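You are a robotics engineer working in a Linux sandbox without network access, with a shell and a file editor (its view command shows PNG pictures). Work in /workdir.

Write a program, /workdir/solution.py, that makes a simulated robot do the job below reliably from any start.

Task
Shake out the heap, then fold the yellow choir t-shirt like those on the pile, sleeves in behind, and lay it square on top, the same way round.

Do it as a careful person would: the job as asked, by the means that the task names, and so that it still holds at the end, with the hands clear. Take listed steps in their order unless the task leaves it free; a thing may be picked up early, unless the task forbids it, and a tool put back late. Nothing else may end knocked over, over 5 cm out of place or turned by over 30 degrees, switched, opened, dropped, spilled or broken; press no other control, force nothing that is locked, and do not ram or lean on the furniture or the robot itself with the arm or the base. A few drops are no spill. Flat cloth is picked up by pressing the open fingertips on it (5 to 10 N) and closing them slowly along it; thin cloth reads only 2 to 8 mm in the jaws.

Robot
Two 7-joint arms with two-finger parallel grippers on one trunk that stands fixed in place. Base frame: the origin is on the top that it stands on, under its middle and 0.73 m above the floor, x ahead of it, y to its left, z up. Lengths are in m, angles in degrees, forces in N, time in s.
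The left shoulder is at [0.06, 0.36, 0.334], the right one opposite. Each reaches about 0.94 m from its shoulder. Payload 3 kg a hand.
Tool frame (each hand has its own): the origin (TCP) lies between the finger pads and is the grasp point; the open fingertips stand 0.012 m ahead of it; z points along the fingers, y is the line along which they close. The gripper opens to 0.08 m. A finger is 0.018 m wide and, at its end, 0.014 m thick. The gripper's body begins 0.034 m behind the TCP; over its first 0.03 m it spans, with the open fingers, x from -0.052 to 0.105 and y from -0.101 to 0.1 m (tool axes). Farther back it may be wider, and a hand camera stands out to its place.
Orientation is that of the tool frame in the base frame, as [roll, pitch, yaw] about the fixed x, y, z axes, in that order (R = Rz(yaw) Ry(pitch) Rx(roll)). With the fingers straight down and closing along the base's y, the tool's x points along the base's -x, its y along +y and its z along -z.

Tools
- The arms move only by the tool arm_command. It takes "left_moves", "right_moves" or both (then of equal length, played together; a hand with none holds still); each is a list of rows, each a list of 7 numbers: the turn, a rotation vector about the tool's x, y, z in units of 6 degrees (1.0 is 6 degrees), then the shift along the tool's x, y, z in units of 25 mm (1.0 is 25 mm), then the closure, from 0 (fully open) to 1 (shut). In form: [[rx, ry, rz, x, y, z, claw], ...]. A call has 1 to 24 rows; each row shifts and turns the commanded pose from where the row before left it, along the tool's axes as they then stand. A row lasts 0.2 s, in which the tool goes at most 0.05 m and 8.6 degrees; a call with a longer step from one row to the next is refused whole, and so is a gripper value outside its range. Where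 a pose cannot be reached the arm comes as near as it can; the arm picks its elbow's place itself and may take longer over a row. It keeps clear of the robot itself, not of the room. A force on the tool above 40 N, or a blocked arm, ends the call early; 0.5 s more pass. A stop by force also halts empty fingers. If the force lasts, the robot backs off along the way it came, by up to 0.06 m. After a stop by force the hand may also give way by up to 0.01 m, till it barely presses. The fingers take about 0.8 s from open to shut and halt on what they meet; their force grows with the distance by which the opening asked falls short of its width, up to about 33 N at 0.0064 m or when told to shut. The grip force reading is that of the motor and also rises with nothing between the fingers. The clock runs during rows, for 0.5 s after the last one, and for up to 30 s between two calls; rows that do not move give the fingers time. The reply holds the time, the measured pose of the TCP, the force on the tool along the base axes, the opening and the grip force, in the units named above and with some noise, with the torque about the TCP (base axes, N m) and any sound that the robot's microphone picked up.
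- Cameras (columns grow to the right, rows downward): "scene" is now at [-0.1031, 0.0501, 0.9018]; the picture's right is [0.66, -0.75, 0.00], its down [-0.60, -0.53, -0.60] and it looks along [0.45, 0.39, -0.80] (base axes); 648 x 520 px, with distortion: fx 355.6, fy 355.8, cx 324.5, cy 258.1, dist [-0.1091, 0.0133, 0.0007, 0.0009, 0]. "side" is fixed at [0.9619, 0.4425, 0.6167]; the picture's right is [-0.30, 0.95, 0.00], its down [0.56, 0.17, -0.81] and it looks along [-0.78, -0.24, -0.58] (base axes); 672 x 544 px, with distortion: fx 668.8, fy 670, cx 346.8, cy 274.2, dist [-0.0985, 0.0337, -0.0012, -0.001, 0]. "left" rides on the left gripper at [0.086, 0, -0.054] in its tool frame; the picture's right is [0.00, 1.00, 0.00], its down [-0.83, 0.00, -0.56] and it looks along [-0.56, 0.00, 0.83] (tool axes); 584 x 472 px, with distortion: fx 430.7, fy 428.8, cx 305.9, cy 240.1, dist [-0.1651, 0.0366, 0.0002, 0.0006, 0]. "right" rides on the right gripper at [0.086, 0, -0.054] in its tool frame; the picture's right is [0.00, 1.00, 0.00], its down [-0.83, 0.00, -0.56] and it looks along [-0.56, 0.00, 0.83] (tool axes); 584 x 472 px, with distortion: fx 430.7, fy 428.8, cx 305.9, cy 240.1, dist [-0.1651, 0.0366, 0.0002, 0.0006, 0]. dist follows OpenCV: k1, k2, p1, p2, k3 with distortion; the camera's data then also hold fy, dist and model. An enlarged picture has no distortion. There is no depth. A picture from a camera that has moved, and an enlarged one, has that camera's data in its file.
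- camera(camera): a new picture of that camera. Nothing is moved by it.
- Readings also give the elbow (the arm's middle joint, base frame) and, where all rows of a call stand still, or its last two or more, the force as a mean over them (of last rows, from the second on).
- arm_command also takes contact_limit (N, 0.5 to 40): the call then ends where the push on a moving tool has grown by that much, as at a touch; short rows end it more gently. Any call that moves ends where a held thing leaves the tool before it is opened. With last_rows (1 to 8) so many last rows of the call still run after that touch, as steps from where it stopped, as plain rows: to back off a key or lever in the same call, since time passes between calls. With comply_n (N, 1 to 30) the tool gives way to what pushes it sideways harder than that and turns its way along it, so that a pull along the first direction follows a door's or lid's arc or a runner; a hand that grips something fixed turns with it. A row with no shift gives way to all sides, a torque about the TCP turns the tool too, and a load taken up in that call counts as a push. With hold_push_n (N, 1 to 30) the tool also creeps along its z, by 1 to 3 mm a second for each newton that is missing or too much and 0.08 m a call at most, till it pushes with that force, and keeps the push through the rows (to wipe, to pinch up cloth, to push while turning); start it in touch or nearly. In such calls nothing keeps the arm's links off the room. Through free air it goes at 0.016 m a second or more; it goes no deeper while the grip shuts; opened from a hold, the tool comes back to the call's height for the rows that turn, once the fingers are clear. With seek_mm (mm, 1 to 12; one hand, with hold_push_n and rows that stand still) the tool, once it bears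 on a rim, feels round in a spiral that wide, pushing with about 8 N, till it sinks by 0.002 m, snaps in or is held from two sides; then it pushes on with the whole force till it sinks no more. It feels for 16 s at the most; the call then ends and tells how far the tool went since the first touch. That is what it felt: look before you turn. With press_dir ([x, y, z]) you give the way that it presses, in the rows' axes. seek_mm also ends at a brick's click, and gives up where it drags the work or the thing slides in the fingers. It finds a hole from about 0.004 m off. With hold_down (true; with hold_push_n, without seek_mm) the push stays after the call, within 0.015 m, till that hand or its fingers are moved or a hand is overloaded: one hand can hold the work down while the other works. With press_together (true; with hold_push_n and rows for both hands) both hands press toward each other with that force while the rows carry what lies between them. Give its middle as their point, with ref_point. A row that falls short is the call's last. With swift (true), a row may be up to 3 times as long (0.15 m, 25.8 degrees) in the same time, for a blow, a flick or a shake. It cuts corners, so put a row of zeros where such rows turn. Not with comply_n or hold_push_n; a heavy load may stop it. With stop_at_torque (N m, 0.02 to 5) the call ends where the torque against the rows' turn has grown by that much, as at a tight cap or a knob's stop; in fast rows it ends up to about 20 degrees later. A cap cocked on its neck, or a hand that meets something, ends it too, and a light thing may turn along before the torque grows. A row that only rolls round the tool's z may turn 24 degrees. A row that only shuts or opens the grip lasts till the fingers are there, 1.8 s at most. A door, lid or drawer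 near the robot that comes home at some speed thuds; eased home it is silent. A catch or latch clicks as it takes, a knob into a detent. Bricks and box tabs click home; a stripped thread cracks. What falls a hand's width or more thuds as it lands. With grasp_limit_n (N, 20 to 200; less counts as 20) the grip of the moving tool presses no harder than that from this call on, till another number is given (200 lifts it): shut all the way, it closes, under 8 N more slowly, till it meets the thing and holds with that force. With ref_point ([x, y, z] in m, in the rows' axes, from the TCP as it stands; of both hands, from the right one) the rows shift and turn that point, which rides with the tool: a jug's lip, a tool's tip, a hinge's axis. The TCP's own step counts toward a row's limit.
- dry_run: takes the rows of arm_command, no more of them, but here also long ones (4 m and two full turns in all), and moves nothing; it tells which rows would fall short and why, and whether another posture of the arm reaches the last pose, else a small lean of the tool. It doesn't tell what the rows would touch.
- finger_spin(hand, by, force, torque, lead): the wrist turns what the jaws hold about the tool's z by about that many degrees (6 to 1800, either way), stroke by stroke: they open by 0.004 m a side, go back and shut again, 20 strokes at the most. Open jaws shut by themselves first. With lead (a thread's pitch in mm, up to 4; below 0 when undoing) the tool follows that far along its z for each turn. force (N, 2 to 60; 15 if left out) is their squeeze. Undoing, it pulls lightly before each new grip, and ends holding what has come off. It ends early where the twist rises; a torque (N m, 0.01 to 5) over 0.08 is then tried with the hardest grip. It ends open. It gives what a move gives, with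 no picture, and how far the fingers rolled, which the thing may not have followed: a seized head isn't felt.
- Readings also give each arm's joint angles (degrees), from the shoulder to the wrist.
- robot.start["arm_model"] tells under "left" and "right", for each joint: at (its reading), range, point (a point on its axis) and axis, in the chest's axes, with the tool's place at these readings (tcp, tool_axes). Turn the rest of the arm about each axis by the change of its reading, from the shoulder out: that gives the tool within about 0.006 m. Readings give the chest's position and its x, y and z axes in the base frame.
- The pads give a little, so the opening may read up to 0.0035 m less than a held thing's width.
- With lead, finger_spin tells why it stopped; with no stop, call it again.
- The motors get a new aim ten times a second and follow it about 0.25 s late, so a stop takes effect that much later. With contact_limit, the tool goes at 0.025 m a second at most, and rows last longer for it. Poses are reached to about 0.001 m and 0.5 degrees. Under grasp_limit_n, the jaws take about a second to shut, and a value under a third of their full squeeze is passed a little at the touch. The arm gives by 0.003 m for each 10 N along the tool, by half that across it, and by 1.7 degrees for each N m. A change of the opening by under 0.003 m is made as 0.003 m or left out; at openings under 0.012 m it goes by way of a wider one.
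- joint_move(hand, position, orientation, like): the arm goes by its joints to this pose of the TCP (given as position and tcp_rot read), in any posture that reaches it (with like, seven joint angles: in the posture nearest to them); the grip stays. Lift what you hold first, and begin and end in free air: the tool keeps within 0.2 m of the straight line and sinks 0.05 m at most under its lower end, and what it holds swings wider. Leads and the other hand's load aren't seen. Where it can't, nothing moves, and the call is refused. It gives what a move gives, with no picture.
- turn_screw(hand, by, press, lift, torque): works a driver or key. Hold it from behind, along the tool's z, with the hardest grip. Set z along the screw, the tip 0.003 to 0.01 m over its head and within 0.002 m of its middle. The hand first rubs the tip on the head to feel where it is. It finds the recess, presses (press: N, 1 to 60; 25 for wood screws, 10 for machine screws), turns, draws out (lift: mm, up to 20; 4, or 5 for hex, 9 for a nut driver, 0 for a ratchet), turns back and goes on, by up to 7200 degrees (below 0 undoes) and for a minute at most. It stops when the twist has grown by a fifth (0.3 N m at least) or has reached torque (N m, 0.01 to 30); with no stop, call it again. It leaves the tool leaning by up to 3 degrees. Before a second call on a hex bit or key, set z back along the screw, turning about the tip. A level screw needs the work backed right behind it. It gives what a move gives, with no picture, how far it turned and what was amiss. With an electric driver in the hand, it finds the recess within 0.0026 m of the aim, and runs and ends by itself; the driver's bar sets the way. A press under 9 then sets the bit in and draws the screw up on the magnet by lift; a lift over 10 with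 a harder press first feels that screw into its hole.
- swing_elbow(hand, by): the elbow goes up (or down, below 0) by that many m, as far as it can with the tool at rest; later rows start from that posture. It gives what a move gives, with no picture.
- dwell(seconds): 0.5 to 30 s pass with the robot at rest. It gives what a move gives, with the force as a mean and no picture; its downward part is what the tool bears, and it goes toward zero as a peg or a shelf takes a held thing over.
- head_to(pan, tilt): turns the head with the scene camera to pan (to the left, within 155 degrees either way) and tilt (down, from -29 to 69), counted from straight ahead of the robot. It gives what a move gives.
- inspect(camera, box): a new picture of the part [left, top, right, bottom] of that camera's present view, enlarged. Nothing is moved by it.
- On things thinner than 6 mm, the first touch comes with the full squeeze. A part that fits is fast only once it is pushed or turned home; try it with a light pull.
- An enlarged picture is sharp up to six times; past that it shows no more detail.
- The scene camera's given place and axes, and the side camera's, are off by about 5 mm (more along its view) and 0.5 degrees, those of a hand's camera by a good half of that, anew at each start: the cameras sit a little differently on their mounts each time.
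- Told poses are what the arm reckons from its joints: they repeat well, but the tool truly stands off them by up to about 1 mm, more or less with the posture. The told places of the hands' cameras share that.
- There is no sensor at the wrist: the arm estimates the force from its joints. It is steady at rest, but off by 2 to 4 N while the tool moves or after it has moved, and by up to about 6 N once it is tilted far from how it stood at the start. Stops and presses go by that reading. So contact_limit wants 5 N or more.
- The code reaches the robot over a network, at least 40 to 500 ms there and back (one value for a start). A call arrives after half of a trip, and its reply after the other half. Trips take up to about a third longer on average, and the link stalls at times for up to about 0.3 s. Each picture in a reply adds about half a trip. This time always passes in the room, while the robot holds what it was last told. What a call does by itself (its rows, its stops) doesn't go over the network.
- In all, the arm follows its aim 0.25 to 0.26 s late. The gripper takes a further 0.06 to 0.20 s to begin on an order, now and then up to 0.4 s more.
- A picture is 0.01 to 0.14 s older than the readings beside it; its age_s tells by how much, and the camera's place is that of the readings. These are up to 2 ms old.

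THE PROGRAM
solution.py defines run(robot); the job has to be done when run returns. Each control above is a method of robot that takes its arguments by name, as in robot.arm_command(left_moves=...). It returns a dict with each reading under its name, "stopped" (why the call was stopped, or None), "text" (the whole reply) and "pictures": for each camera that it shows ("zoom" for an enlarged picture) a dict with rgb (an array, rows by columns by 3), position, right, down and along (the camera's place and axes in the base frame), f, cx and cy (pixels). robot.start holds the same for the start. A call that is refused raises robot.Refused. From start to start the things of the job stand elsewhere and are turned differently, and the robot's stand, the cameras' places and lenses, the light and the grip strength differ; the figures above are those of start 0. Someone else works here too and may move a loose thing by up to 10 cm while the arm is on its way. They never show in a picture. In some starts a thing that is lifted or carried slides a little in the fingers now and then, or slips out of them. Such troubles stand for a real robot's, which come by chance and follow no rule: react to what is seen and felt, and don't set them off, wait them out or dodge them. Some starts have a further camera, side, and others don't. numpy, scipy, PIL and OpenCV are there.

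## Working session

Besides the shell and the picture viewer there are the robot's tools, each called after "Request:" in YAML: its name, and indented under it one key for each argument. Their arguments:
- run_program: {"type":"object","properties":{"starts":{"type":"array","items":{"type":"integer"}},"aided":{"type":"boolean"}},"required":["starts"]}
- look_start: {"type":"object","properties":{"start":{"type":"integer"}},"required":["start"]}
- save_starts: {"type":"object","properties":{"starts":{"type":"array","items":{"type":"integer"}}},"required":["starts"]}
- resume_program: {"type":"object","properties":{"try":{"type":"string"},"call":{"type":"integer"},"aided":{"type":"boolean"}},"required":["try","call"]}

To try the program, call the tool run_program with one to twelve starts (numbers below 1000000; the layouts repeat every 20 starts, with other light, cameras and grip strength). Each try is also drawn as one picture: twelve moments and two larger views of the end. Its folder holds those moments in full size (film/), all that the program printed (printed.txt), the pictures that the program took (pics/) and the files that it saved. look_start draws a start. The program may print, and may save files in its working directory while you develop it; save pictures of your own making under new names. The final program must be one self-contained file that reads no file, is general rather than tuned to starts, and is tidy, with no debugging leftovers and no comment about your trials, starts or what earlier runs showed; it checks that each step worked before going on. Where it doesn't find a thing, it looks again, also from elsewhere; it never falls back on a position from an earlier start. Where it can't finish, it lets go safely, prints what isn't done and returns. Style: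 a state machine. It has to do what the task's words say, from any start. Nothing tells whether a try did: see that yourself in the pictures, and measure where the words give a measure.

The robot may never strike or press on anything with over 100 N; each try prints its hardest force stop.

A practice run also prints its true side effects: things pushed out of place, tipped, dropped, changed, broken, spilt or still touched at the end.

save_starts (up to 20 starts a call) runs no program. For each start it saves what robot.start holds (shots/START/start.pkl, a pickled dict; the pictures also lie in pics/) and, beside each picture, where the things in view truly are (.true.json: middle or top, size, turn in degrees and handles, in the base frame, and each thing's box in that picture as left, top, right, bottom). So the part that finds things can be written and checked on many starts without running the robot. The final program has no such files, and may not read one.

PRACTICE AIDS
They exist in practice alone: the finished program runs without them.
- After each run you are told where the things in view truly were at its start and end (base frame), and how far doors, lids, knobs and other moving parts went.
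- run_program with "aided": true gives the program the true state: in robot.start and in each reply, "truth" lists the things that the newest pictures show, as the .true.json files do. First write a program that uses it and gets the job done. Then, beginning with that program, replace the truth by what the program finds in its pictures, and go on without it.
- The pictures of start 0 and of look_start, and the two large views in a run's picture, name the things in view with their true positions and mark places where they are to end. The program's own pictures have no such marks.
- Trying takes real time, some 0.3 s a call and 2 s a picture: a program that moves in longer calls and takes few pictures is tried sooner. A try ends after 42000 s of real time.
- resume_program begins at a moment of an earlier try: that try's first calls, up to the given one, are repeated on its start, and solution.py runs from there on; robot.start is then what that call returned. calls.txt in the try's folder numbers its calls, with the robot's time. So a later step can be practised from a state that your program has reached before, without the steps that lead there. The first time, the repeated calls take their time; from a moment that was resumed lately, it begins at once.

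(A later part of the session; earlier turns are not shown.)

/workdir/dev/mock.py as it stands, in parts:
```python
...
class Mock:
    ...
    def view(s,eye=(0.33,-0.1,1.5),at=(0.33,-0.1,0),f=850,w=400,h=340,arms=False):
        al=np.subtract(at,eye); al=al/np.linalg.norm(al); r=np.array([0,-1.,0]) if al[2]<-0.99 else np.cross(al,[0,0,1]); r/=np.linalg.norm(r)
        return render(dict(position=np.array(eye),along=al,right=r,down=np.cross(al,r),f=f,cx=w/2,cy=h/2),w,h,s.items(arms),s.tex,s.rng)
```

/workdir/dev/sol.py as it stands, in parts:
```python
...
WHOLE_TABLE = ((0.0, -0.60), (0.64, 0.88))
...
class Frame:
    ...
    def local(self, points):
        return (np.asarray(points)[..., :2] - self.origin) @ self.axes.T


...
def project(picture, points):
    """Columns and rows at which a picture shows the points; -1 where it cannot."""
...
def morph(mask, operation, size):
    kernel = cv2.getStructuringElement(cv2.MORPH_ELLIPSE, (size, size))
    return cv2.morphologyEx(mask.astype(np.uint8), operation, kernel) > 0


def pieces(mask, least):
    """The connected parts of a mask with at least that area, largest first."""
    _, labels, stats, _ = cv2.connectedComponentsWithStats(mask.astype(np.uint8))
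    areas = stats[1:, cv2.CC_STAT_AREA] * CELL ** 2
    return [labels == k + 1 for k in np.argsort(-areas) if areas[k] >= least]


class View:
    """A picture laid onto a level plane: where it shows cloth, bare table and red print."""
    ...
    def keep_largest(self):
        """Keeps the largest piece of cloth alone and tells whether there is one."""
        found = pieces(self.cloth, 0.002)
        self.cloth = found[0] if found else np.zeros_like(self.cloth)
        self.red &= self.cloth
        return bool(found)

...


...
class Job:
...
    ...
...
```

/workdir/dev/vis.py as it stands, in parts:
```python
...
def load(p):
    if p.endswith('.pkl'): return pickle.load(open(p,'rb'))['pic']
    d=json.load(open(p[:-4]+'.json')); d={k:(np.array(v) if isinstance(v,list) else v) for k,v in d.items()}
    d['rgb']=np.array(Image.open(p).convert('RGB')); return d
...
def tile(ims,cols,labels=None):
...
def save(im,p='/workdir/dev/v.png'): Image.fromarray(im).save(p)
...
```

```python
        shifts = CELL * (steps - np.moveaxis(np.indices(share.shape), 0, -1))
        best = np.unravel_index(np.argmax(share - 0.8 * norm(shifts)), share.shape)
        return shifts[best], float(share[best])


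def find_pile(view, middle, angle, turn, slide):
    """The pile's frame, from its middle, and the share of its rim that is seen there."""
    view.bare = ~view.cloth
    pile = view.fit(FOLDED, middle, angle, turn, slide)
    return pile, float(view.match(FOLDED, pile).mean())


def print_place(view, frame, half):
    """Where the red print lies within a box about the frame's origin, or None."""
    red = frame.local(view.points[view.red])
    red = red[(np.abs(red) < half).all(1)]
    return red.mean(0) if len(red) >= 15 else None


# ---------------------------------------------------------------- moving


class Pace(NamedTuple):
    step: float
    turn: float


SLOW, STEADY, BRISK, SWIFT = Pace(0.026, 6), Pace(0.046, 8), Pace(0.075, 14), Pace(0.11, 22)


class Spot(NamedTuple):
    """A hand's pose: `lean` is the way and angle by which its wrist leans from upright."""
    point: np.ndarray
    yaw: float
    lean: np.ndarray
    gap: float


def to(place=None, z=None, **changes):
    """The changes that make a hand's next Spot."""
    if place is not None:
        changes["point"] = np.array([place[0], place[1], z], float)
    if "lean" in changes:
        changes["lean"] = np.array(changes["lean"], float)
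    return changes


def bow(hand, point, yaw):
    """The lean that keeps the elbow forward near the shoulder and adds reach far from it."""
    out = point[:2] - SHOULDER_OF[hand]
    stretch = np.hypot(norm(out), 1.1 * max(point[2] - 0.1, 0))
    near = np.interp(norm(out), [0.12, 0.19, 0.31], [45, 30, 0])
    lean = unit(out) * (near - np.interp(stretch, [0.76, 0.95], [0, 40]))
    closing = Frame((0, 0), yaw).across
    return lean - closing * (lean @ closing) * np.interp(point[2], [0.04, 0.12], [1, 0])


def rotations(hand, spots):
    leans = np.array([s.lean + bow(hand, s.point, s.yaw) for s in spots])
    tilts = Rotation.from_rotvec(np.radians(leans) @ [[0, 1, 0], [-1, 0, 0]])
    return tilts * Rotation.from_euler("z", [[s.yaw] for s in spots], degrees=True) * FINGERS_DOWN


def rows_through(hand, spots):
    """The rows of arm_command that lead from the first spot through the others."""
    turned = rotations(hand, spots)
    back = turned[:-1].inv()
    shifts = back.apply(np.diff([s.point for s in spots], axis=0))
    claws = np.clip([1 - s.gap / FULL_GAP for s in spots[1:]], 0, 1)
    return np.c_[np.degrees((back * turned[1:]).as_rotvec()) / 6, shifts / 0.025, claws]


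def between(start, goal, count):
    return [Spot(*(a + (b - a) * k / count for a, b in zip(start, goal))) for k in range(count + 1)]


class Arms:
    """Both arms, moved through Spots; raises Trouble where they stop, fall short or lose cloth."""

    def __init__(self, robot):
        self.robot = robot
        self.reading = robot.start
        self.spot = {hand: self.measured(hand, self.gap(hand)) for hand in HANDS}
        self.holding = {hand for hand in HANDS if 0.4 * LAYER < self.gap(hand) < 0.015}
        for hand in self.holding:
            self.spot[hand] = self.spot[hand]._replace(gap=0.0)

    def gap(self, hand):
        return self.reading[f"{hand}_finger_gap"]

    def push(self, hand):
        return self.reading[f"{hand}_contact_force"][2]

    def point(self, hand):
        return self.spot[hand].point

    def measured(self, hand, gap):
        point = np.array(self.reading[f"{hand}_position"], float)
        turned = Rotation.from_euler("xyz", self.reading[f"{hand}_tcp_rot"], degrees=True)
        up = turned.apply([0, 0, -1])
        lean = unit(up[:2]) * np.degrees(np.arccos(np.clip(up[2], -1, 1)))
        upright = Rotation.from_rotvec(np.radians([lean[1], -lean[0], 0])) * turned
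        yaw = wrapped(heading(upright.apply([-1, 0, 0])), YAW_MIDDLE[hand])
        return Spot(point, yaw, lean - bow(hand, point, yaw), gap)

    def play(self, paths, **options):
        """Plays one row for each spot of the paths, which are equally long."""
        for first in range(0, len(next(iter(paths.values()))), 24):
            part = {hand: path[first:first + 24] for hand, path in paths.items()}
            moves = {f"{hand}_moves": rows_through(hand, [self.spot[hand], *path]).tolist()
                     for hand, path in part.items()}
            self.reading = self.robot.arm_command(**moves, **options)
            stopped, short = self.reading["stopped"], "out of reach" in self.reading["text"]
            for hand, path in part.items():
                self.spot[hand] = self.measured(hand, path[-1].gap) if stopped or short else path[-1]
            lost = {hand for hand in self.holding if self.gap(hand) < 0.4 * LAYER}
            self.holding -= lost
            if lost:
                raise Trouble("the shirt slipped out of the fingers")
            if stopped and "contact_limit" not in options:
                raise Trouble(stopped)
            if any(norm(self.point(hand) - path[-1].point) > 0.012 and not stopped
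                   for hand, path in part.items()):
                raise Trouble("an arm fell short")

    def move(self, pace=STEADY, left=(), right=(), **options):
        """Leads the hands through their waypoints, which they reach in step."""
        ways = {hand: list(way) for hand, way in zip(HANDS, (left, right)) if way}
        paths = {hand: [self.spot[hand]] for hand in ways}
        for k in range(max(map(len, ways.values()))):
            goals = {hand: paths[hand][-1]._replace(**(way[k] if k < len(way) else {}))
                     for hand, way in ways.items()}
            count = 1
            while True:
                legs = {hand: between(paths[hand][-1], goals[hand], count) for hand in ways}
                rows = np.vstack([rows_through(hand, leg) for hand, leg in legs.items()])
                excess = max(norm(rows[:, :3]).max() * 6 / pace.turn,
                             norm(rows[:, 3:6]).max() * 0.025 / pace.step)
                if excess <= 1:
                    break
                count = max(count + 1, int(count * excess))
            for hand, leg in legs.items():
                paths[hand] += leg[1:]
        if pace.step > STEADY.step:
            options["swift"] = True
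        self.play({hand: path[1:] for hand, path in paths.items()}, **options)

    def jiggle(self, gaps):
        """Sets each hand's gaps row by row; a slight rocking keeps the rows at their pace."""
        paths = {}
        for hand, steps in gaps.items():
            spot = self.spot[hand]
            rock = np.r_[Frame((0, 0), spot.yaw).along, 0] * 0.0012
            paths[hand] = [spot._replace(point=spot.point + rock * ((k + 1) % 2), gap=gap)
                           for k, gap in enumerate(steps)]
        self.play(paths)

    def shake(self, times):
        dips = [0.09, 0.09, 0, 0] * times
        self.play({hand: [self.spot[hand]._replace(point=self.point(hand) - [0, 0, dip])
                          for dip in dips] for hand in self.holding}, swift=True)

    def let_go(self, hands, gap=0.035):
        self.holding -= set(hands)
        self.jiggle({hand: [max(gap, self.spot[hand].gap)] * 2 for hand in hands})

    def park(self, hands=HANDS):
        """Takes empty hands up and out of the way, and untwists an arm whose elbow has wandered."""
        rest = {LEFT: to((0.44, 0.27), 0.28, yaw=-90, lean=(0, 0), gap=0.04),
                RIGHT: to((0.42, -0.55), 0.25, yaw=90, lean=(0, 0), gap=0.04)}
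        ways = {hand: [to(self.point(hand), max(self.point(hand)[2] + 0.04, 0.15)), rest[hand]]
                for hand in hands if norm(self.point(hand) - rest[hand]["point"]) > 0.02}
        if ways:
            self.move(SWIFT, **ways)
        for hand in hands:
            if abs(self.reading[f"{hand}_joint angles"][2]) > 60:
                self.untwist(hand)

    def untwist(self, hand):
        spot = self.spot[hand]
        side = 1 if hand == RIGHT else -1
        azimuth = heading(spot.point[:2] - SHOULDER_OF[hand])
        try:
            self.reading = self.robot.joint_move(
                hand=hand, position=spot.point.tolist(),
                orientation=rotations(hand, [spot])[0].as_euler("xyz", degrees=True).tolist(),
                like=[side * azimuth, 0, 0, 130, 0, 50, side * (azimuth - spot.yaw)])
        except self.robot.Refused:
            return
        self.spot[hand] = self.measured(hand, spot.gap)


# ---------------------------------------------------------------- the job


class Pinch(NamedTuple):
    """Where and how to pinch; `inward` is the way to move on after a miss."""
    place: np.ndarray
    yaw: float
    inward: np.ndarray
    gap: float = 0.034
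    layers: int = 1
    lean: tuple = (0.0, 0.0)


def closing_along(direction, near):
    return wrapped(heading(direction) - 90, near, 180)


def corner_pinch(hand, tip, inward):
    return Pinch(tip + 0.009 * inward, closing_along(inward, 0.75 * YAW_MIDDLE[hand]), inward)


class Job:
    """The state machine: each state is a method that returns the next one, or None at the end."""

    def __init__(self, robot):
        self.robot = robot
        self.arms = Arms(robot)
        self.head = None
        self.shift = np.zeros(2)  # the scene camera's error on the table
        self.view = None
        self.pile = None
        self.table_edge = None
        self.shirt = None
        self.holds = {}  # (u, v) of each hand's hold
        self.print_up = False
        self.relays = 0
        self.done = False

    def run(self):
        state, deadline = self.survey, self.arms.reading["time_s"] + TIME_LIMIT
        troubles = 0
        while state and self.arms.reading["time_s"] < deadline and troubles < 25:
            try:
                state = self.step(state)
            except (Trouble, self.robot.Refused) as trouble:
                print(f"{state.__name__}: {trouble}")
                state, troubles = self.recover, troubles + 1
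        if not self.done:
            self.give_up()

    def step(self, state):
        return state()

    # ---- looking

    def picture(self, camera):
        return self.robot.camera(camera=camera)["pictures"][camera]

    def turn_head(self, pan, tilt):
        if self.head != (pan, tilt):
            self.robot.head_to(pan=pan, tilt=tilt)
            self.head = (pan, tilt)

    def look(self):
        """Views the work area; tells whether the shirt is in it."""
        self.turn_head(*WORK_HEAD)
        picture = self.robot.inspect(camera="scene", box=WORK_BOX)["pictures"]["zoom"]
        self.view = View(picture, WORK_AREA, shift=self.shift)
        columns = self.view.bare.any(0)
        ends = self.view.points[-1 - self.view.bare[::-1].argmax(0), 0, 0][columns]
        if len(ends) > 100:
            self.table_edge = float(np.percentile(ends, 80))
        self.view.leave_out(self.pile, (0.018, 0.04))
        return self.view.keep_largest()

    def search_views(self):
        """Pictures of the whole table from ever other places."""
        for pan, place in ((40, (0.42, 0.62)), (40, (0.52, 0.0)), (0, (0.44, 0.3)), (-40, None)):
            if place:
                self.arms.move(SWIFT, left=[to(place, 0.33, yaw=-45, lean=(0, 0))])
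            self.turn_head(pan, 54)
            yield self.picture("scene")

    def close_up(self, hand, place, half, height=0.003):
        return View(self.picture(hand), (place - half, place + half), height)

    def look_at_pile(self, height):
        """Views the pile from above with the left hand's camera."""
        over = self.pile.origin + (0.0, -0.01)
        self.arms.move(SWIFT, left=[to(over, 0.33, yaw=-180,
                                       lean=(20, 0) - bow(LEFT, np.r_[over, 0.33], -180) / 2)])
        return self.close_up(LEFT, self.pile.origin, 0.26, height)

    def flat_frame(self):
        """Where the shirt is laid out: between the robot, the pile and the table's edge."""
        corners = self.pile.at(PILE_HALF * [(-1, -1), (-1, 1)])
        top = min(0.03, corners[:, 1].min() - 0.045)
        return Frame((self.table_edge - 0.212 - 0.21 * top, top), -78)

    def on_table(self, place, inward):
        """The place, moved inward until it is clear of the table's edge."""
        over = place[0] - (self.table_edge - 0.018)
        return place + inward * max(over, 0) / max(-inward[0], 0.5)

    # ---- pinching

    def pinch(self, **pinches):
        """Takes up flat cloth with one hand or both; a hand that misses tries again wider."""
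        arms = self.arms
        arms.move(SWIFT, **{hand: [to(p.place, max(arms.point(hand)[2], HOVER_Z) * 0.3 + 0.7 * HOVER_Z,
                                      yaw=p.yaw, lean=p.lean, gap=p.gap), to(p.place, HOVER_Z)]
                            for hand, p in pinches.items()})
        pinches = self.aimed(pinches)
        for _ in range(3):
            self.press_and_close(pinches)
            arms.holding |= {hand for hand, p in pinches.items()
                             if arms.gap(hand) > (p.layers - 0.6) * LAYER}
            pinches = {hand: p._replace(place=p.place + 0.006 * p.inward,
                                        gap=min(p.gap + 0.014, 0.07))
                       for hand, p in pinches.items() if hand not in arms.holding}
            if not pinches:
                return
            arms.move(**{hand: [to(arms.point(hand), 0.028), to(gap=p.gap), to(p.place, 0.04)]
                         for hand, p in pinches.items()})
        raise Trouble("the fingers found no hold")

    def aimed(self, pinches):
        """The pinches, corrected by what the hands' cameras see below them."""
        shifts = {}
        for hand, p in pinches.items():
            close_up = self.close_up(hand, p.place, 0.064)
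            shifts[hand], agreement = self.view.offset_to(close_up)
            if agreement < 0.75:
                raise Trouble("the shirt is no longer where it was seen")
        self.shift += np.mean(list(shifts.values()), 0)
        return {hand: p._replace(place=p.place + shifts[hand]) for hand, p in pinches.items()}

    def press_and_close(self, pinches):
        arms = self.arms
        free = {hand: arms.push(hand) for hand in pinches}
        ways = {}
        for hand, p in pinches.items():
            tilt = norm(p.lean + bow(hand, np.r_[p.place, 0], p.yaw))
            z = TOUCH_Z + 0.007 * np.sin(np.radians(tilt)) + 0.0007 * (p.layers - 1)
            ways[hand] = [to(p.place, 0.034, gap=p.gap), to(p.place, z + 0.005), to(p.place, z)]
        arms.move(**ways)
        rows = int(np.ceil(max(p.gap for p in pinches.values()) / 0.009))
        paths = {}
        for hand, p in pinches.items():
            spot = arms.spot[hand]
            ease = np.clip((arms.push(hand) - free[hand] - 7) / ARM_STIFFNESS, -0.002, 0.008)
            rock = Frame((0, 0), p.yaw).along * 0.0012
            paths[hand] = [spot._replace(point=spot.point + np.r_[rock * (k % 2), ease],
                                         gap=p.gap * max(1 - k / rows, 0))
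                           for k in range(1, rows + 3)]
            paths[hand] += [spot._replace(point=spot.point + [0, 0, 0.025], gap=0.0)]
        arms.play(paths)

    # ---- states

    def survey(self):
        """Finds the pile and which way round it lies."""
        for picture in self.first_views():
            view = View(picture, WHOLE_TABLE, PILE_TOP - 0.006)
            fits = [find_pile(view, view.points[piece].mean(0), 0, 180, 0.06)
                    for piece in pieces(view.cloth, 0.015)[:2]]
            pile, seen = max(fits, key=lambda fit: fit[1], default=(None, 0))
            notes = print_place(view, pile, PILE_HALF) if seen > 0.55 else None
            if notes is not None:
                self.pile = pile if notes[1] > 0 else Frame(pile.origin, pile.angle + 180)
                self.view = View(picture, WHOLE_TABLE, 0.03)
                self.view.leave_out(self.pile, (0.025, 0.025))
                return self.take_heap if self.view.keep_largest() else self.search
        print("Not done: no pile of folded shirts was found.")
        return None

    def first_views(self):
        if "scene" in self.robot.start["pictures"]:
            yield self.robot.start["pictures"]["scene"]
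        self.arms.park()
        yield from self.search_views()

    def search(self):
        """Looks all over the table for the shirt; where there is none, it lies on the pile."""
        self.arms.park()
        for picture in self.search_views():
            self.view = View(picture, WHOLE_TABLE, 0.02)
            self.view.leave_out(self.pile, (0.025, 0.025))
            if self.view.keep_largest():
                return self.take_heap
        return self.check

    def take_heap(self):
        """The left hand takes the heap by its top, or a flat heap by what it feels."""
        arms = self.arms
        place = self.view.points[self.view.cloth].mean(0)
        arms.park([RIGHT])
        self.turn_head(*WORK_HEAD)
        for _ in range(3):
            yaw = wrapped(heading(place - SHOULDER_OF[LEFT]) - 60)
            arms.move(SWIFT, left=[to(place, 0.21, yaw=yaw, gap=0.056,
                                      lean=-20 * Frame((0, 0), yaw).along)])
            view = self.close_up(LEFT, place, 0.24, 0.03)
            view.leave_out(self.pile, (0.025, 0.025))
            if not view.keep_largest():
                return self.search
            depth = cv2.distanceTransform(view.cloth.astype(np.uint8), cv2.DIST_L2, 3)
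            place, earlier = view.points[np.unravel_index(depth.argmax(), depth.shape)], place
            if norm(place - earlier) < 0.06:
                break
        arms.move(BRISK, left=[to(place, 0.12, lean=(0, 0))])
        for z in (0.056, TOUCH_Z) if view.area < 0.04 else (TOUCH_Z,):
            if self.grab(place, z):
                arms.move(BRISK, left=[to(place, 0.36)])
                return self.hang
        raise Trouble("the heap was missed")

    def grab(self, place, z):
        """Sinks the open left hand to a height, or till it meets something, and shuts it."""
        arms = self.arms
        arms.move(left=[to(place, max(z, 0.056), gap=0.056)])
        if z < 0.056:
            arms.move(left=[to(place, z - 0.002)], contact_limit=8)
        arms.jiggle({LEFT: np.r_[np.linspace(0.045, 0, 5), 0]})
        arms.move(left=[to(place, arms.point(LEFT)[2] + 0.04)])
        if arms.gap(LEFT) > 0.4 * LAYER:
            arms.holding.add(LEFT)
        return LEFT in arms.holding

    def hang(self):
        """Shakes the shirt from one hand and draws it onto the table, its lowest corner trailing."""
        arms = self.arms
        hand, = arms.holding
        self.turn_head(*WORK_HEAD)
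        top = np.array([0.41, -0.05, 0.60])
        arms.move(BRISK, **{hand: [to(top, top[2], yaw=YAW_MIDDLE[hand], lean=(0, 0))]})
        arms.shake(2)
        length = self.hanging_length(top)
        if hand == RIGHT and length > 0.38:
            arms.move(right=[to(top, length + 0.02), to((top[0], -0.09 - length), 0.12)])
            return self.take_second_corner
        run = min(0.27, length - 0.04)
        end = top[:2] - (0, run + 0.02)
        arms.move(**{hand: [to(top, length + 0.02), to(end, length - run), to(end, 0.07)]})
        arms.let_go([hand])
        arms.park([hand])
        if not self.look():
            return self.search
        self.pinch(right=corner_pinch(RIGHT, *self.view.tip(np.array([0, 1.0]))))
        return self.hang

    def hanging_length(self, top):
        drops, sides = np.meshgrid(np.arange(0, 0.54, CELL), np.arange(-0.16, 0.12, CELL),
                                   indexing="ij")
        cloth, _, _ = classify(self.picture("scene"), top + np.dstack([0 * drops, sides, -drops]))
        found = pieces(morph(cloth, cv2.MORPH_CLOSE, 9), 0.003)
        return float(np.clip(drops[found[0]].max(), 0.2, 0.5)) if found else 0.35

    def take_second_corner(self):
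        if not self.look():
            raise Trouble("the trailing shirt is not to be seen")
        self.pinch(left=corner_pinch(LEFT, *self.view.tip(np.array([0, 1.0]))))
        return self.spread

    def spread(self):
        """Shakes the shirt between two opposite corners and draws it in over the table's edge."""
        arms = self.arms
        half = min(norm(arms.point(LEFT) - arms.point(RIGHT)) + 0.015, 0.47) / 2
        edge, middle = self.table_edge, -0.18

        def both(*way):
            return {hand: [to((x, middle + side * width), z, yaw=YAW_MIDDLE[hand])
                           for x, z, width in way] for hand, side in zip(HANDS, (1, -1))}

        arms.move(BRISK, **both((0.5, 0.42, half - 0.02), (edge + 0.055, 0.42, half)))
        arms.shake(1)
        way = both((edge + 0.075, 0.13, half), (edge - 0.095, 0.09, half))
        arms.move(left=way[LEFT] + [to((0.22, middle + half - 0.07), 0.06)],
                  right=way[RIGHT] + [to((0.36, middle - half - 0.04), 0.07)])
        arms.let_go([LEFT])
        arms.park([LEFT])
        return self.take_shoulder

    def take_shoulder(self):
        """If the right hand holds a hem corner, the left one takes the shoulder of the same side."""
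        arms = self.arms
        if not self.look():
            raise Trouble("the spread shirt is not to be seen")
        self.fit_shirt()
        held = self.shirt.local(arms.point(RIGHT))
        if norm(held - HEM_HOLD) > 0.075 or self.seen(0.04, 0.22, -0.01, 0.1) < 0.55:
            arms.let_go([RIGHT])
            return self.take_hem
        pinch = self.shoulder_pinch()
        span = norm(np.r_[pinch.place, TOUCH_Z] - arms.point(RIGHT))
        self.holds = {LEFT: SHOULDER_HOLD,
                      RIGHT: np.array([HEM_HOLD[0], SHOULDER_HOLD[1] + min(span, 0.36)])}
        self.pinch(left=pinch)
        self.relays = 0
        return self.lay

    def fit_shirt(self):
        view = self.view
        self.shirt = view.fit(SHIRT, view.points[view.cloth].mean(0), 0, 180, 0.12)
        chest = Frame(self.shirt.at((0, 0.14)), self.shirt.angle)
        self.print_up = print_place(view, chest, (0.08, 0.06)) is not None

    def seen(self, u0, u1, v0, v1, outline=SHIRT, band=0.009):
        """How well the cloth's edge follows a stretch of the outline."""
        u, v = outline.rim.T
        stretch = (u >= u0) & (u <= u1) & (v >= v0) & (v <= v1)
        return float(self.view.match(outline, self.shirt, band)[stretch].mean())

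    def shoulder_pinch(self):
        shirt = self.shirt
        outward = unit(np.array([0.47, -0.88]) @ shirt.axes)
        place = self.view.edge(shirt.at(SHOULDER_HOLD), outward) - 0.01 * outward
        return Pinch(self.on_table(place, -shirt.across), closing_along(shirt.across, -90), -outward)

    def take_hem(self):
        """The right hand takes what is most like a hem corner."""
        view, shirt = self.view, self.shirt
        cloth = view.points[view.cloth]
        options = []
        for side in (-1, 1):
            corner = shirt.at((side * 0.155, HEM_V))
            outward = unit(np.array([side, 1]) @ shirt.axes)
            nearest = cloth[np.argmin(norm(cloth - corner))]
            tip, inward = view.tip(outward, nearest)
            if norm(tip - SHOULDER_OF[RIGHT]) > 0.25 and norm(tip - self.arms.point(RIGHT)[:2]) > 0.1:
                options.append((norm(tip - corner), tip, inward))
        miss, tip, inward = min(options, key=lambda option: option[0], default=(1, None, None))
        if miss > 0.08:
            tip, inward = view.tip(unit(cloth.mean(0) - self.arms.point(RIGHT)[:2]))
        self.arms.move(right=[to(self.arms.point(RIGHT), max(self.arms.point(RIGHT)[2], 0.15))])
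        self.pinch(right=corner_pinch(RIGHT, self.on_table(tip, inward), inward))
        return self.hang

    def lay(self):
        """Shakes the shirt by one side and lays it print up: outward, or inward, which turns it."""
        arms, flat = self.arms, self.flat_frame()

        def both(*way):
            return {hand: [to(flat.at((u + (u_hold - SHOULDER_HOLD[0]) * sign, v_hold)),
                              z + (u_hold - SHOULDER_HOLD[0]) * (z > 0.1),
                              yaw=flat.angle + 90 + YAW_MIDDLE[hand], lean=(0, 0)) for u, z in way]
                    for hand, (u_hold, v_hold) in self.holds.items()}

        sign = 1 if self.print_up else -1
        arms.move(BRISK, **both((0.06, 0.44)))
        arms.shake(1)
        if self.print_up:
            arms.move(**both((-0.205, 0.40), (-0.19, 0.30), (-0.02, 0.17), (0.128, 0.028)))
        else:
            arms.move(**both((0.25, 0.42), (0.27, 0.14), (0.14, 0.08), (-0.1, 0.04)))
        arms.let_go(HANDS)
        self.relays += 1
        return self.assess

    def assess(self):
        """Looks at the shirt on the table and chooses how to go on."""
        self.arms.park()
        if not self.look():
            return self.search
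        if self.view.area < 0.055:
            return self.take_heap
        self.fit_shirt()
        shirt, flat = self.shirt, self.flat_frame()
        placed = (abs(wrapped(shirt.angle - flat.angle)) < 25
                  and norm(shirt.at((0, 0.22)) - flat.at((0, 0.22))) < 0.08)
        if placed and self.print_up and self.lies_flat() and self.far_sleeve_tucked():
            return self.halve
        takeable = self.seen(0.04, 0.135, -0.01, 0.06) > 0.5 and self.seen(0.0, 0.2, 0.3, 0.5) > 0.35
        if placed and takeable and self.relays < 4:
            return self.take_side
        return self.take_hem

    def lies_flat(self):
        view, shirt = self.view, self.shirt
        body = SHIRT.inside[np.abs(SHIRT.inside[:, 0]) < 0.13]
        body = body[SHIRT.depth(body) > 0.012]
        return (view.read(view.bare, shirt.at(body)).sum() <= 2
                and self.seen(-0.1, 0.1, -0.01, 0.06) > 0.6
                and self.seen(-0.1, 0.1, 0.4, 0.5, band=0.02) > 0.6)

    def far_sleeve_tucked(self):
        sleeve = self.shirt.at([(0.2, 0.1), (0.2, 0.13), (0.19, 0.16), (0.215, 0.12)])
        return self.view.read(self.view.cloth, sleeve).sum() <= 1

    def take_side(self):
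        """Takes the flat shirt again by its far shoulder and hem corner."""
        shirt = self.shirt
        outward = unit(shirt.across + shirt.along)
        tip, _ = self.view.tip(outward, shirt.at(HEM_HOLD))
        hem = Pinch(self.on_table(tip - 0.014 * outward, -shirt.across),
                    closing_along(shirt.across, 90), -outward)
        shoulder = self.shoulder_pinch()
        self.holds = {LEFT: shirt.local(shoulder.place), RIGHT: shirt.local(hem.place)}
        self.pinch(left=shoulder, right=hem)
        return self.lay

    def halve(self):
        """Lifts the shirt by the middle of its sides and lays it down with its lower half behind."""
        arms, view, shirt = self.arms, self.view, self.shirt
        hem = np.mean([shirt.local(view.edge(shirt.at((u, HEM_V)), shirt.along))[1]
                       for u in (-0.1, -0.05, 0.0)])
        fold = (hem + 0.022) / 2
        pinches = {}
        for hand, side, yaw in ((LEFT, 1, -180), (RIGHT, -1, 0)):
            outward = side * shirt.across
            place = view.edge(shirt.at((side * SIDE_U, fold)), outward) - 0.011 * outward
            pinches[hand] = Pinch(self.on_table(place, -outward), closing_along(shirt.along, yaw),
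                                  -outward)
        self.pinch(**pinches)
        start = {hand: arms.point(hand)[:2] for hand in HANDS}
        half, middle = norm(start[LEFT] - start[RIGHT]) / 2, (start[LEFT] + start[RIGHT]) / 2
        end = np.array([self.table_edge - 0.04, min(-0.095, self.flat_frame().origin[1] - 0.15)])

        def both(*way):
            return {hand: [to(Frame(centre, angle).at((side * half, 0)), z, yaw=angle - side * 90)
                           for centre, angle, z in way] for hand, side in zip(HANDS, (1, -1))}

        back = end - (0.24, 0)
        turn = [(middle + (back - middle) * k ** 2, shirt.angle * (1 - k), 0.26)
                for k in np.linspace(0, 1, 5)]
        arms.move(**both(*turn, (end - (0.22, 0), 0, 0.22), (end - (0.12, 0), 0, 0.15),
                         (end, 0, 0.028)))
        arms.let_go(HANDS)
        self.shirt = Frame(end - (fold, 0), 0)
        return self.take_fold

    def take_fold(self):
        """Measures the pile, and pinches all layers at both ends of the side fold."""
        arms = self.arms
        arms.park()
        pile, seen = find_pile(self.look_at_pile(PILE_TOP - 0.008), self.pile.origin,
                               self.pile.angle, 45, 0.12)
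        if seen < 0.6:
            return self.survey
        self.pile = pile
        if not self.look():
            return self.search
        view = self.view
        self.shirt = shirt = view.fit(HALVED, self.shirt.at(HALVED.middle), 0, 20, 0.11)
        fold = np.mean([shirt.local(view.edge(shirt.at((u, 0.22)), shirt.along))[1]
                        for u in (-0.09, -0.06)])
        hem = shirt.local(view.edge(shirt.at((-0.125, 0.022)), -shirt.along))[1]
        if self.seen(-0.08, 0.08, -0.01, 0.03, HALVED) < 0.4 or not 0.2 < fold < 0.245:
            return self.take_heap
        self.holds = {LEFT: np.array([-FOLD_U, fold - 0.013]),
                      RIGHT: np.array([-FOLD_U, np.clip(hem + 0.02, 0.036, 0.06)])}
        self.pinch(left=Pinch(shirt.at(self.holds[LEFT]), shirt.angle - 180, np.zeros(2), 0.046, 3,
                              15 * shirt.along),
                   right=Pinch(shirt.at(self.holds[RIGHT]), shirt.angle + 180, shirt.along, 0.046, 4,
                               -8 * shirt.along))
        self.holds = {hand: hold - (0, fold / 2) for hand, hold in self.holds.items()}
        return self.stack

    def stack(self):
        """Lays the hanging shirt on the pile in an S, which folds both its sides behind."""
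        arms = self.arms

        def both(*way):
            ways = {LEFT: [], RIGHT: []}
            for u, z, slant in way:
                pile = self.pile
                leans = {LEFT: 17 * pile.along, RIGHT: -slant * pile.across}
                for hand, side in zip(HANDS, (-1, 1)):
                    place, yaw = pile.at((u, self.holds[hand][1])), pile.angle + side * 180
                    ways[hand].append(to(place, PILE_TOP + z, yaw=yaw, lean=leans[hand]))
            return ways

        arms.move(**{hand: [to(arms.point(hand), 0.40)] for hand in HANDS})
        arms.move(**both((-0.1, 0.36, 30)))
        pile, seen = find_pile(self.close_up(LEFT, self.pile.origin, 0.26, PILE_TOP - 0.008),
                               self.pile.origin, self.pile.angle, 20, 0.11)
        if seen > 0.5 and norm(pile.origin - self.pile.origin) > 0.02:
            self.pile = pile
        arms.move(SLOW, **both((-0.09, 0.33, 30), (0.065, 0.165, 40), (0.015, 0.082, 35),
                               (-0.065, 0.025, 30)))
        arms.let_go(HANDS)
        arms.move(**both((-0.085, 0.1, 30)))
        return self.check

    def check(self):
        """Sees whether the shirt lies square on the pile, print up; else takes it off again."""
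        self.arms.park([RIGHT])
        view = self.look_at_pile(PILE_TOP + 0.005)
        view.keep_largest()
        over = np.abs(self.pile.local(view.points[view.cloth])) - PILE_HALF
        out = (over.max(1) > 0.018).sum() * CELL ** 2
        notes = print_place(view, self.pile, PILE_HALF)
        if out < 0.0001 and notes is not None and norm(notes - (0, 0.035)) < 0.025:
            self.arms.park([LEFT])
            self.done = True
            print("Done: the shirt lies folded on the pile.")
            return None
        self.arms.move(BRISK, left=[to(self.pile.origin + (0.03, -0.02), 0.14, yaw=-90, lean=(0, 0))])
        if not self.grab(self.arms.point(LEFT)[:2], PILE_TOP):
            raise Trouble("the badly laid shirt was missed")
        self.arms.move(BRISK, left=[to((0.41, 0.12), 0.4)])
        return self.hang

    def recover(self):
        """Goes on with the one hand that still carries the shirt, or puts it down and looks anew."""
        arms = self.arms
        if self.pile is None:
            return self.survey
        high = [hand for hand in HANDS if hand in arms.holding and arms.point(hand)[2] > 0.1]
        free = [hand for hand in HANDS if hand not in high[-1:]]
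        arms.let_go(free)
        if not high:
            return self.assess
        arms.park(free)
        return self.hang

    def give_up(self):
        print("Not done: the shirt does not lie folded on the pile.")
        try:
            self.arms.let_go([hand for hand in HANDS if hand not in sorted(self.arms.holding)[:1]])
            for hand in list(self.arms.holding):
                self.arms.park([other for other in HANDS if other != hand])
                self.arms.move(**{hand: [to((0.38, -0.15), 0.5, lean=(0, 0)), to((0.38, -0.15), 0.08)]})
                self.arms.let_go([hand])
            self.arms.park()
        except (Trouble, self.robot.Refused) as trouble:
            print(f"The hands could not be cleared: {trouble}")


def run(robot):
    Job(robot).run()
```

```text
New file created successfully at /workdir/dev/sol.py
```

```bash
cd /workdir; cat > /tmp/a.py <<'E'
import sys,time; sys.path.insert(0,'/workdir/dev')
from vis import tile,save,pickle,json,np,cv2
import sol
from sol import *
for n in range(20):
    S=pickle.load(open(f'shots/{n}/start.pkl','rb')); T=json.load(open(f'shots/{n}/pics/000_scene.true.json'))['things']
    p=[t for t in T if t['name'].startswith('folded')][0]; h=T[0]
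    class R: start=S
    j=Job(R); t=time.process_time(); s=j.survey(); t=time.process_time()-t
    v=View(S['pictures']['scene'],WHOLE_TABLE,0.042); fits=[round(find_pile(v,v.points[q].mean(0),0,180,0.06)[1],2) for q in pieces(v.cloth,0.015)]
    print(n,s.__name__,'%.2fs'%t,((j.pile.origin-p['centre'][:2])*1000).round(),round(j.pile.angle-p['yaw']+90,1),fits,'heap',((j.view.points[j.view.cloth].mean(0)-h['centre'][:2])*1000).round(),round(j.view.area,3))
E
python3 /tmp/a.py
```

```text
0 take_heap 0.13s [-4.  1.] -0.5 [0.97, 0.45] heap [-6. -6.] 0.027
1 take_heap 0.16s [-11.   6.] 0.0 [0.95, 0.51] heap [-9.  4.] 0.027Traceback (most recent call last):
  File "/tmp/a.py", line 9, in <module>
    j=Job(R); t=time.process_time(); s=j.survey(); t=time.process_time()-t
                                       ~~~~~~~~^^
  File "/workdir/dev/sol.py", line 620, in survey
    for picture in self.first_views():
                   ~~~~~~~~~~~~~~~~^^
  File "/workdir/dev/sol.py", line 637, in first_views
    self.arms.park()
    ~~~~~~~~~~~~~~^^
  File "/workdir/dev/sol.py", line 439, in park
    self.move(SWIFT, **ways)
    ~~~~~~~~~^^^^^^^^^^^^^^^
  File "/workdir/dev/sol.py", line 411, in move
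    self.play({hand: path[1:] for hand, path in paths.items()}, **options)
    ~~~~~~~~~^^^^^^^^^^^^^^^^^^^^^^^^^^^^^^^^^^^^^^^^^^^^^^^^^^^^^^^^^^^^^
  File "/workdir/dev/sol.py", line 377, in play
    self.reading = self.robot.arm_command(**moves, **options)
                   ^^^^^^^^^^^^^^^^^^^^^^
AttributeError: type object 'R' has no attribute 'arm_command'
```

```bash
cd /workdir; cat > /tmp/a.py <<'E'
import sys,time; sys.path.insert(0,'/workdir/dev')
from vis import tile,save,pickle,json,np,cv2,top,load
import sol
from sol import *
ims=[]
for n in range(20):
    S=pickle.load(open(f'shots/{n}/start.pkl','rb')); T=json.load(open(f'shots/{n}/pics/000_scene.true.json'))['things']
    p=[t for t in T if t['name'].startswith('folded')][0]; h=T[0]; pic=S['pictures']['scene']
    v=View(pic,WHOLE_TABLE,0.042); fits=[find_pile(v,v.points[q].mean(0),0,180,0.06) for q in pieces(v.cloth,0.015)]
    pile=max(fits,key=lambda f:f[1])[0]
    im=cv2.GaussianBlur(pic['rgb'].astype('f'),(0,0),0.8); r,g,b=cv2.split(cv2.remap(im,*sol.project(pic,np.dstack([v.points,v.points[...,0]*0+0.042])),1))
    m=(abs(pile.local(v.points))<[0.07,0.08]).all(-1); q=(g/(r+1))[m]
    print(n,((pile.origin-p['centre'][:2])*1000).round(),round(pile.angle-p['yaw']+90,1),[round(f[1],2) for f in fits],'red',v.red[m].sum(),np.percentile(q,[0.2,1,3,10,50]).round(2), np.median((b/r)[m][q<np.percentile(q,1)]).round(2))
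for f in ['005_start0/f1','005_start0/f1z','005_start0/f4','005_start0/d1','005_start1/d1','005_start2/d1']:
    pic=load(f'runs/{f}.pkl'); v=View(pic,((0.06,-0.58),(0.62,0.03))); v.keep_largest()
    im=cv2.GaussianBlur(pic['rgb'].astype('f'),(0,0),0.8); r,g,b=cv2.split(cv2.remap(im,*sol.project(pic,np.dstack([v.points,v.points[...,0]*0+0.003])),1))
    m=morph(v.cloth,cv2.MORPH_ERODE,7); q=(g/(r+1))[m]; print(f,v.red.sum(),np.sort(q)[[5,20,50,100,300]].round(2),np.median(q).round(2))
E
python3 /tmp/a.py
```

```text
0 [-4.  1.] -0.5 [0.97, 0.45] red 72 [0.58 0.64 0.72 0.81 0.83] 0.23
1 [-11.   6.] 0.0 [0.95, 0.51] red 44 [0.59 0.64 0.72 0.8  0.83] 0.24
2 [ 5. -0.] 0.5 [0.92, 0.46] red 0 [0.61 0.65 0.72 0.79 0.82] 0.25
3 [-13. -11.] -1.5 [0.81, 0.34] red 0 [0.6  0.65 0.72 0.79 0.82] 0.26
4 [2. 3.] 0.5 [0.99, 0.51] red 95 [0.58 0.62 0.7  0.77 0.81] 0.22
5 [-23.   2.] 2.0 [0.66, 0.36] red 0 [0.62 0.68 0.77 0.84 0.87] 0.3
6 [11.  3.] -180.5 [0.95, 0.49] red 28 [0.61 0.66 0.75 0.82 0.85] 0.25
7 [-6. -7.] 3.5 [0.92, 0.5] red 56 [0.59 0.66 0.74 0.82 0.85] 0.25
8 [-3. -5.] 0.5 [0.97, 0.38] red 6 [0.63 0.68 0.75 0.82 0.85] 0.27
9 [-3.  4.] -0.5 [0.97, 0.53] red 22 [0.59 0.65 0.72 0.8  0.83] 0.26
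10 [-10.  -9.] -0.5 [0.97, 0.58] red 48 [0.61 0.67 0.76 0.85 0.87] 0.27
11 [-2. -5.] 0.5 [0.97, 0.51] red 21 [0.62 0.67 0.75 0.82 0.85] 0.26
12 [-9.  9.] 2.0 [1.0, 0.32] red 70 [0.58 0.64 0.74 0.82 0.85] 0.24
13 [-0. -8.] 2.0 [0.97, 0.55] red 62 [0.6  0.65 0.74 0.81 0.84] 0.25
14 [-5. -1.] 1.5 [0.96, 0.53] red 48 [0.58 0.64 0.72 0.8  0.83] 0.24
15 [-0. -2.] 1.0 [1.0, 0.51] red 98 [0.55 0.61 0.7  0.78 0.81] 0.21
16 [7. 3.] 1.5 [1.0, 0.58] red 66 [0.58 0.64 0.74 0.82 0.86] 0.24
17 [-14.  -6.] 0.5 [0.93, 0.5] red 81 [0.58 0.63 0.71 0.79 0.82] 0.23
18 [-8.  1.] -2.0 [0.89, 0.47] red 21 [0.6  0.65 0.73 0.8  0.83] 0.26
19 [-4. 14.] 2.0 [0.96, 0.51] red 29 [0.61 0.66 0.73 0.81 0.84] 0.26
005_start0/f1 65 [0.43 0.48 0.63 0.69 0.79] 0.84
005_start0/f1z 79 [0.41 0.46 0.61 0.68 0.8 ] 0.84
005_start0/f4 0 [0.78 0.79 0.8  0.81 0.82] 0.84
005_start0/d1 0 [0.69 0.77 0.79 0.79 0.82] 0.84
005_start1/d1 0 [0.69 0.75 0.77 0.79 0.81] 0.84
005_start2/d1 13 [0.53 0.59 0.63 0.68 0.74] 0.82/tmp/a.py:13: RuntimeWarning: invalid value encountered in divide
  print(n,((pile.origin-p['centre'][:2])*1000).round(),round(pile.angle-p['yaw']+90,1),[round(f[1],2) for f in fits],'red',v.red[m].sum(),np.percentile(q,[0.2,1,3,10,50]).round(2), np.median((b/r)[m][q<np.percentile(q,1)]).round(2))
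```

```bash
cd /workdir; cat > /tmp/a.py <<'E'
import sys,time,glob; sys.path.insert(0,'/workdir/dev')
from vis import tile,save,pickle,json,np,cv2,top,load
import sol
from sol import *
ims=[]
for n in range(20):
    S=pickle.load(open(f'shots/{n}/start.pkl','rb')); T=json.load(open(f'shots/{n}/pics/000_scene.true.json'))['things']
    p=[t for t in T if t['name'].startswith('folded')][0]; h=T[0]; pic=S['pictures']['scene']; c=np.array(p['centre'][:2])
    v=View(pic,(c-0.17,c+0.17),0.042); pile,_=find_pile(v,c,p['yaw']-90,10,0.03)
    im=cv2.GaussianBlur(pic['rgb'].astype('f'),(0,0),0.8); I=cv2.remap(im,*sol.project(pic,np.dstack([v.points,v.points[...,0]*0+0.042])),1); r,g,b=cv2.split(I); w=(g-b)/(r+g+b+2)
    l=pile.local(v.points); m=(abs(l)<[0.075,0.085]).all(-1); bd=(abs(l[...,0])<0.08)&(l[...,1]<-0.118)&(l[...,1]>-0.135)&(r>120)
    print(n,'cloth',np.percentile(w[m],[10,50,90]).round(3),'board',np.percentile(w[bd],[10,50,90]).round(3) if bd.any() else None)
    if n in(2,3,5,8,18): ims+=[cv2.resize(x[::-1,::-1],None,fx=2,fy=2) for x in(I.astype('u1'),v.cloth.astype('u1')*200)]
save(tile(ims,5))
E
python3 /tmp/a.py
```

```text
0 cloth [0.208 0.239 0.252] board [0.092 0.097 0.104]
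1 cloth [0.206 0.236 0.248] board [0.092 0.095 0.098]
2 cloth [0.2   0.226 0.237] board [0.086 0.09  0.095]
3 cloth [0.197 0.225 0.235] board [0.083 0.086 0.09 ]
4 cloth [0.211 0.239 0.25 ] board [0.089 0.093 0.099]
5 cloth [0.19  0.219 0.231] board [0.079 0.084 0.089]
6 cloth [0.205 0.235 0.246] board [0.091 0.095 0.098]
7 cloth [0.208 0.239 0.25 ] board [0.093 0.095 0.098]
8 cloth [0.201 0.229 0.24 ] board [0.081 0.085 0.089]
9 cloth [0.199 0.229 0.242] board [0.084 0.088 0.095]
10 cloth [0.204 0.237 0.248] board [0.087 0.091 0.097]
11 cloth [0.204 0.233 0.245] board [0.087 0.092 0.097]
12 cloth [0.209 0.241 0.255] board [0.098 0.105 0.115]
13 cloth [0.204 0.235 0.246] board [0.089 0.096 0.102]
14 cloth [0.204 0.234 0.245] board [0.087 0.091 0.098]
15 cloth [0.217 0.248 0.258] board [0.11  0.112 0.117]
16 cloth [0.206 0.238 0.248] board [0.081 0.088 0.095]
17 cloth [0.206 0.237 0.248] board [0.095 0.103 0.112]
18 cloth [0.2   0.229 0.241] board [0.078 0.085 0.095]
19 cloth [0.203 0.233 0.246] board [0.089 0.097 0.107]
```

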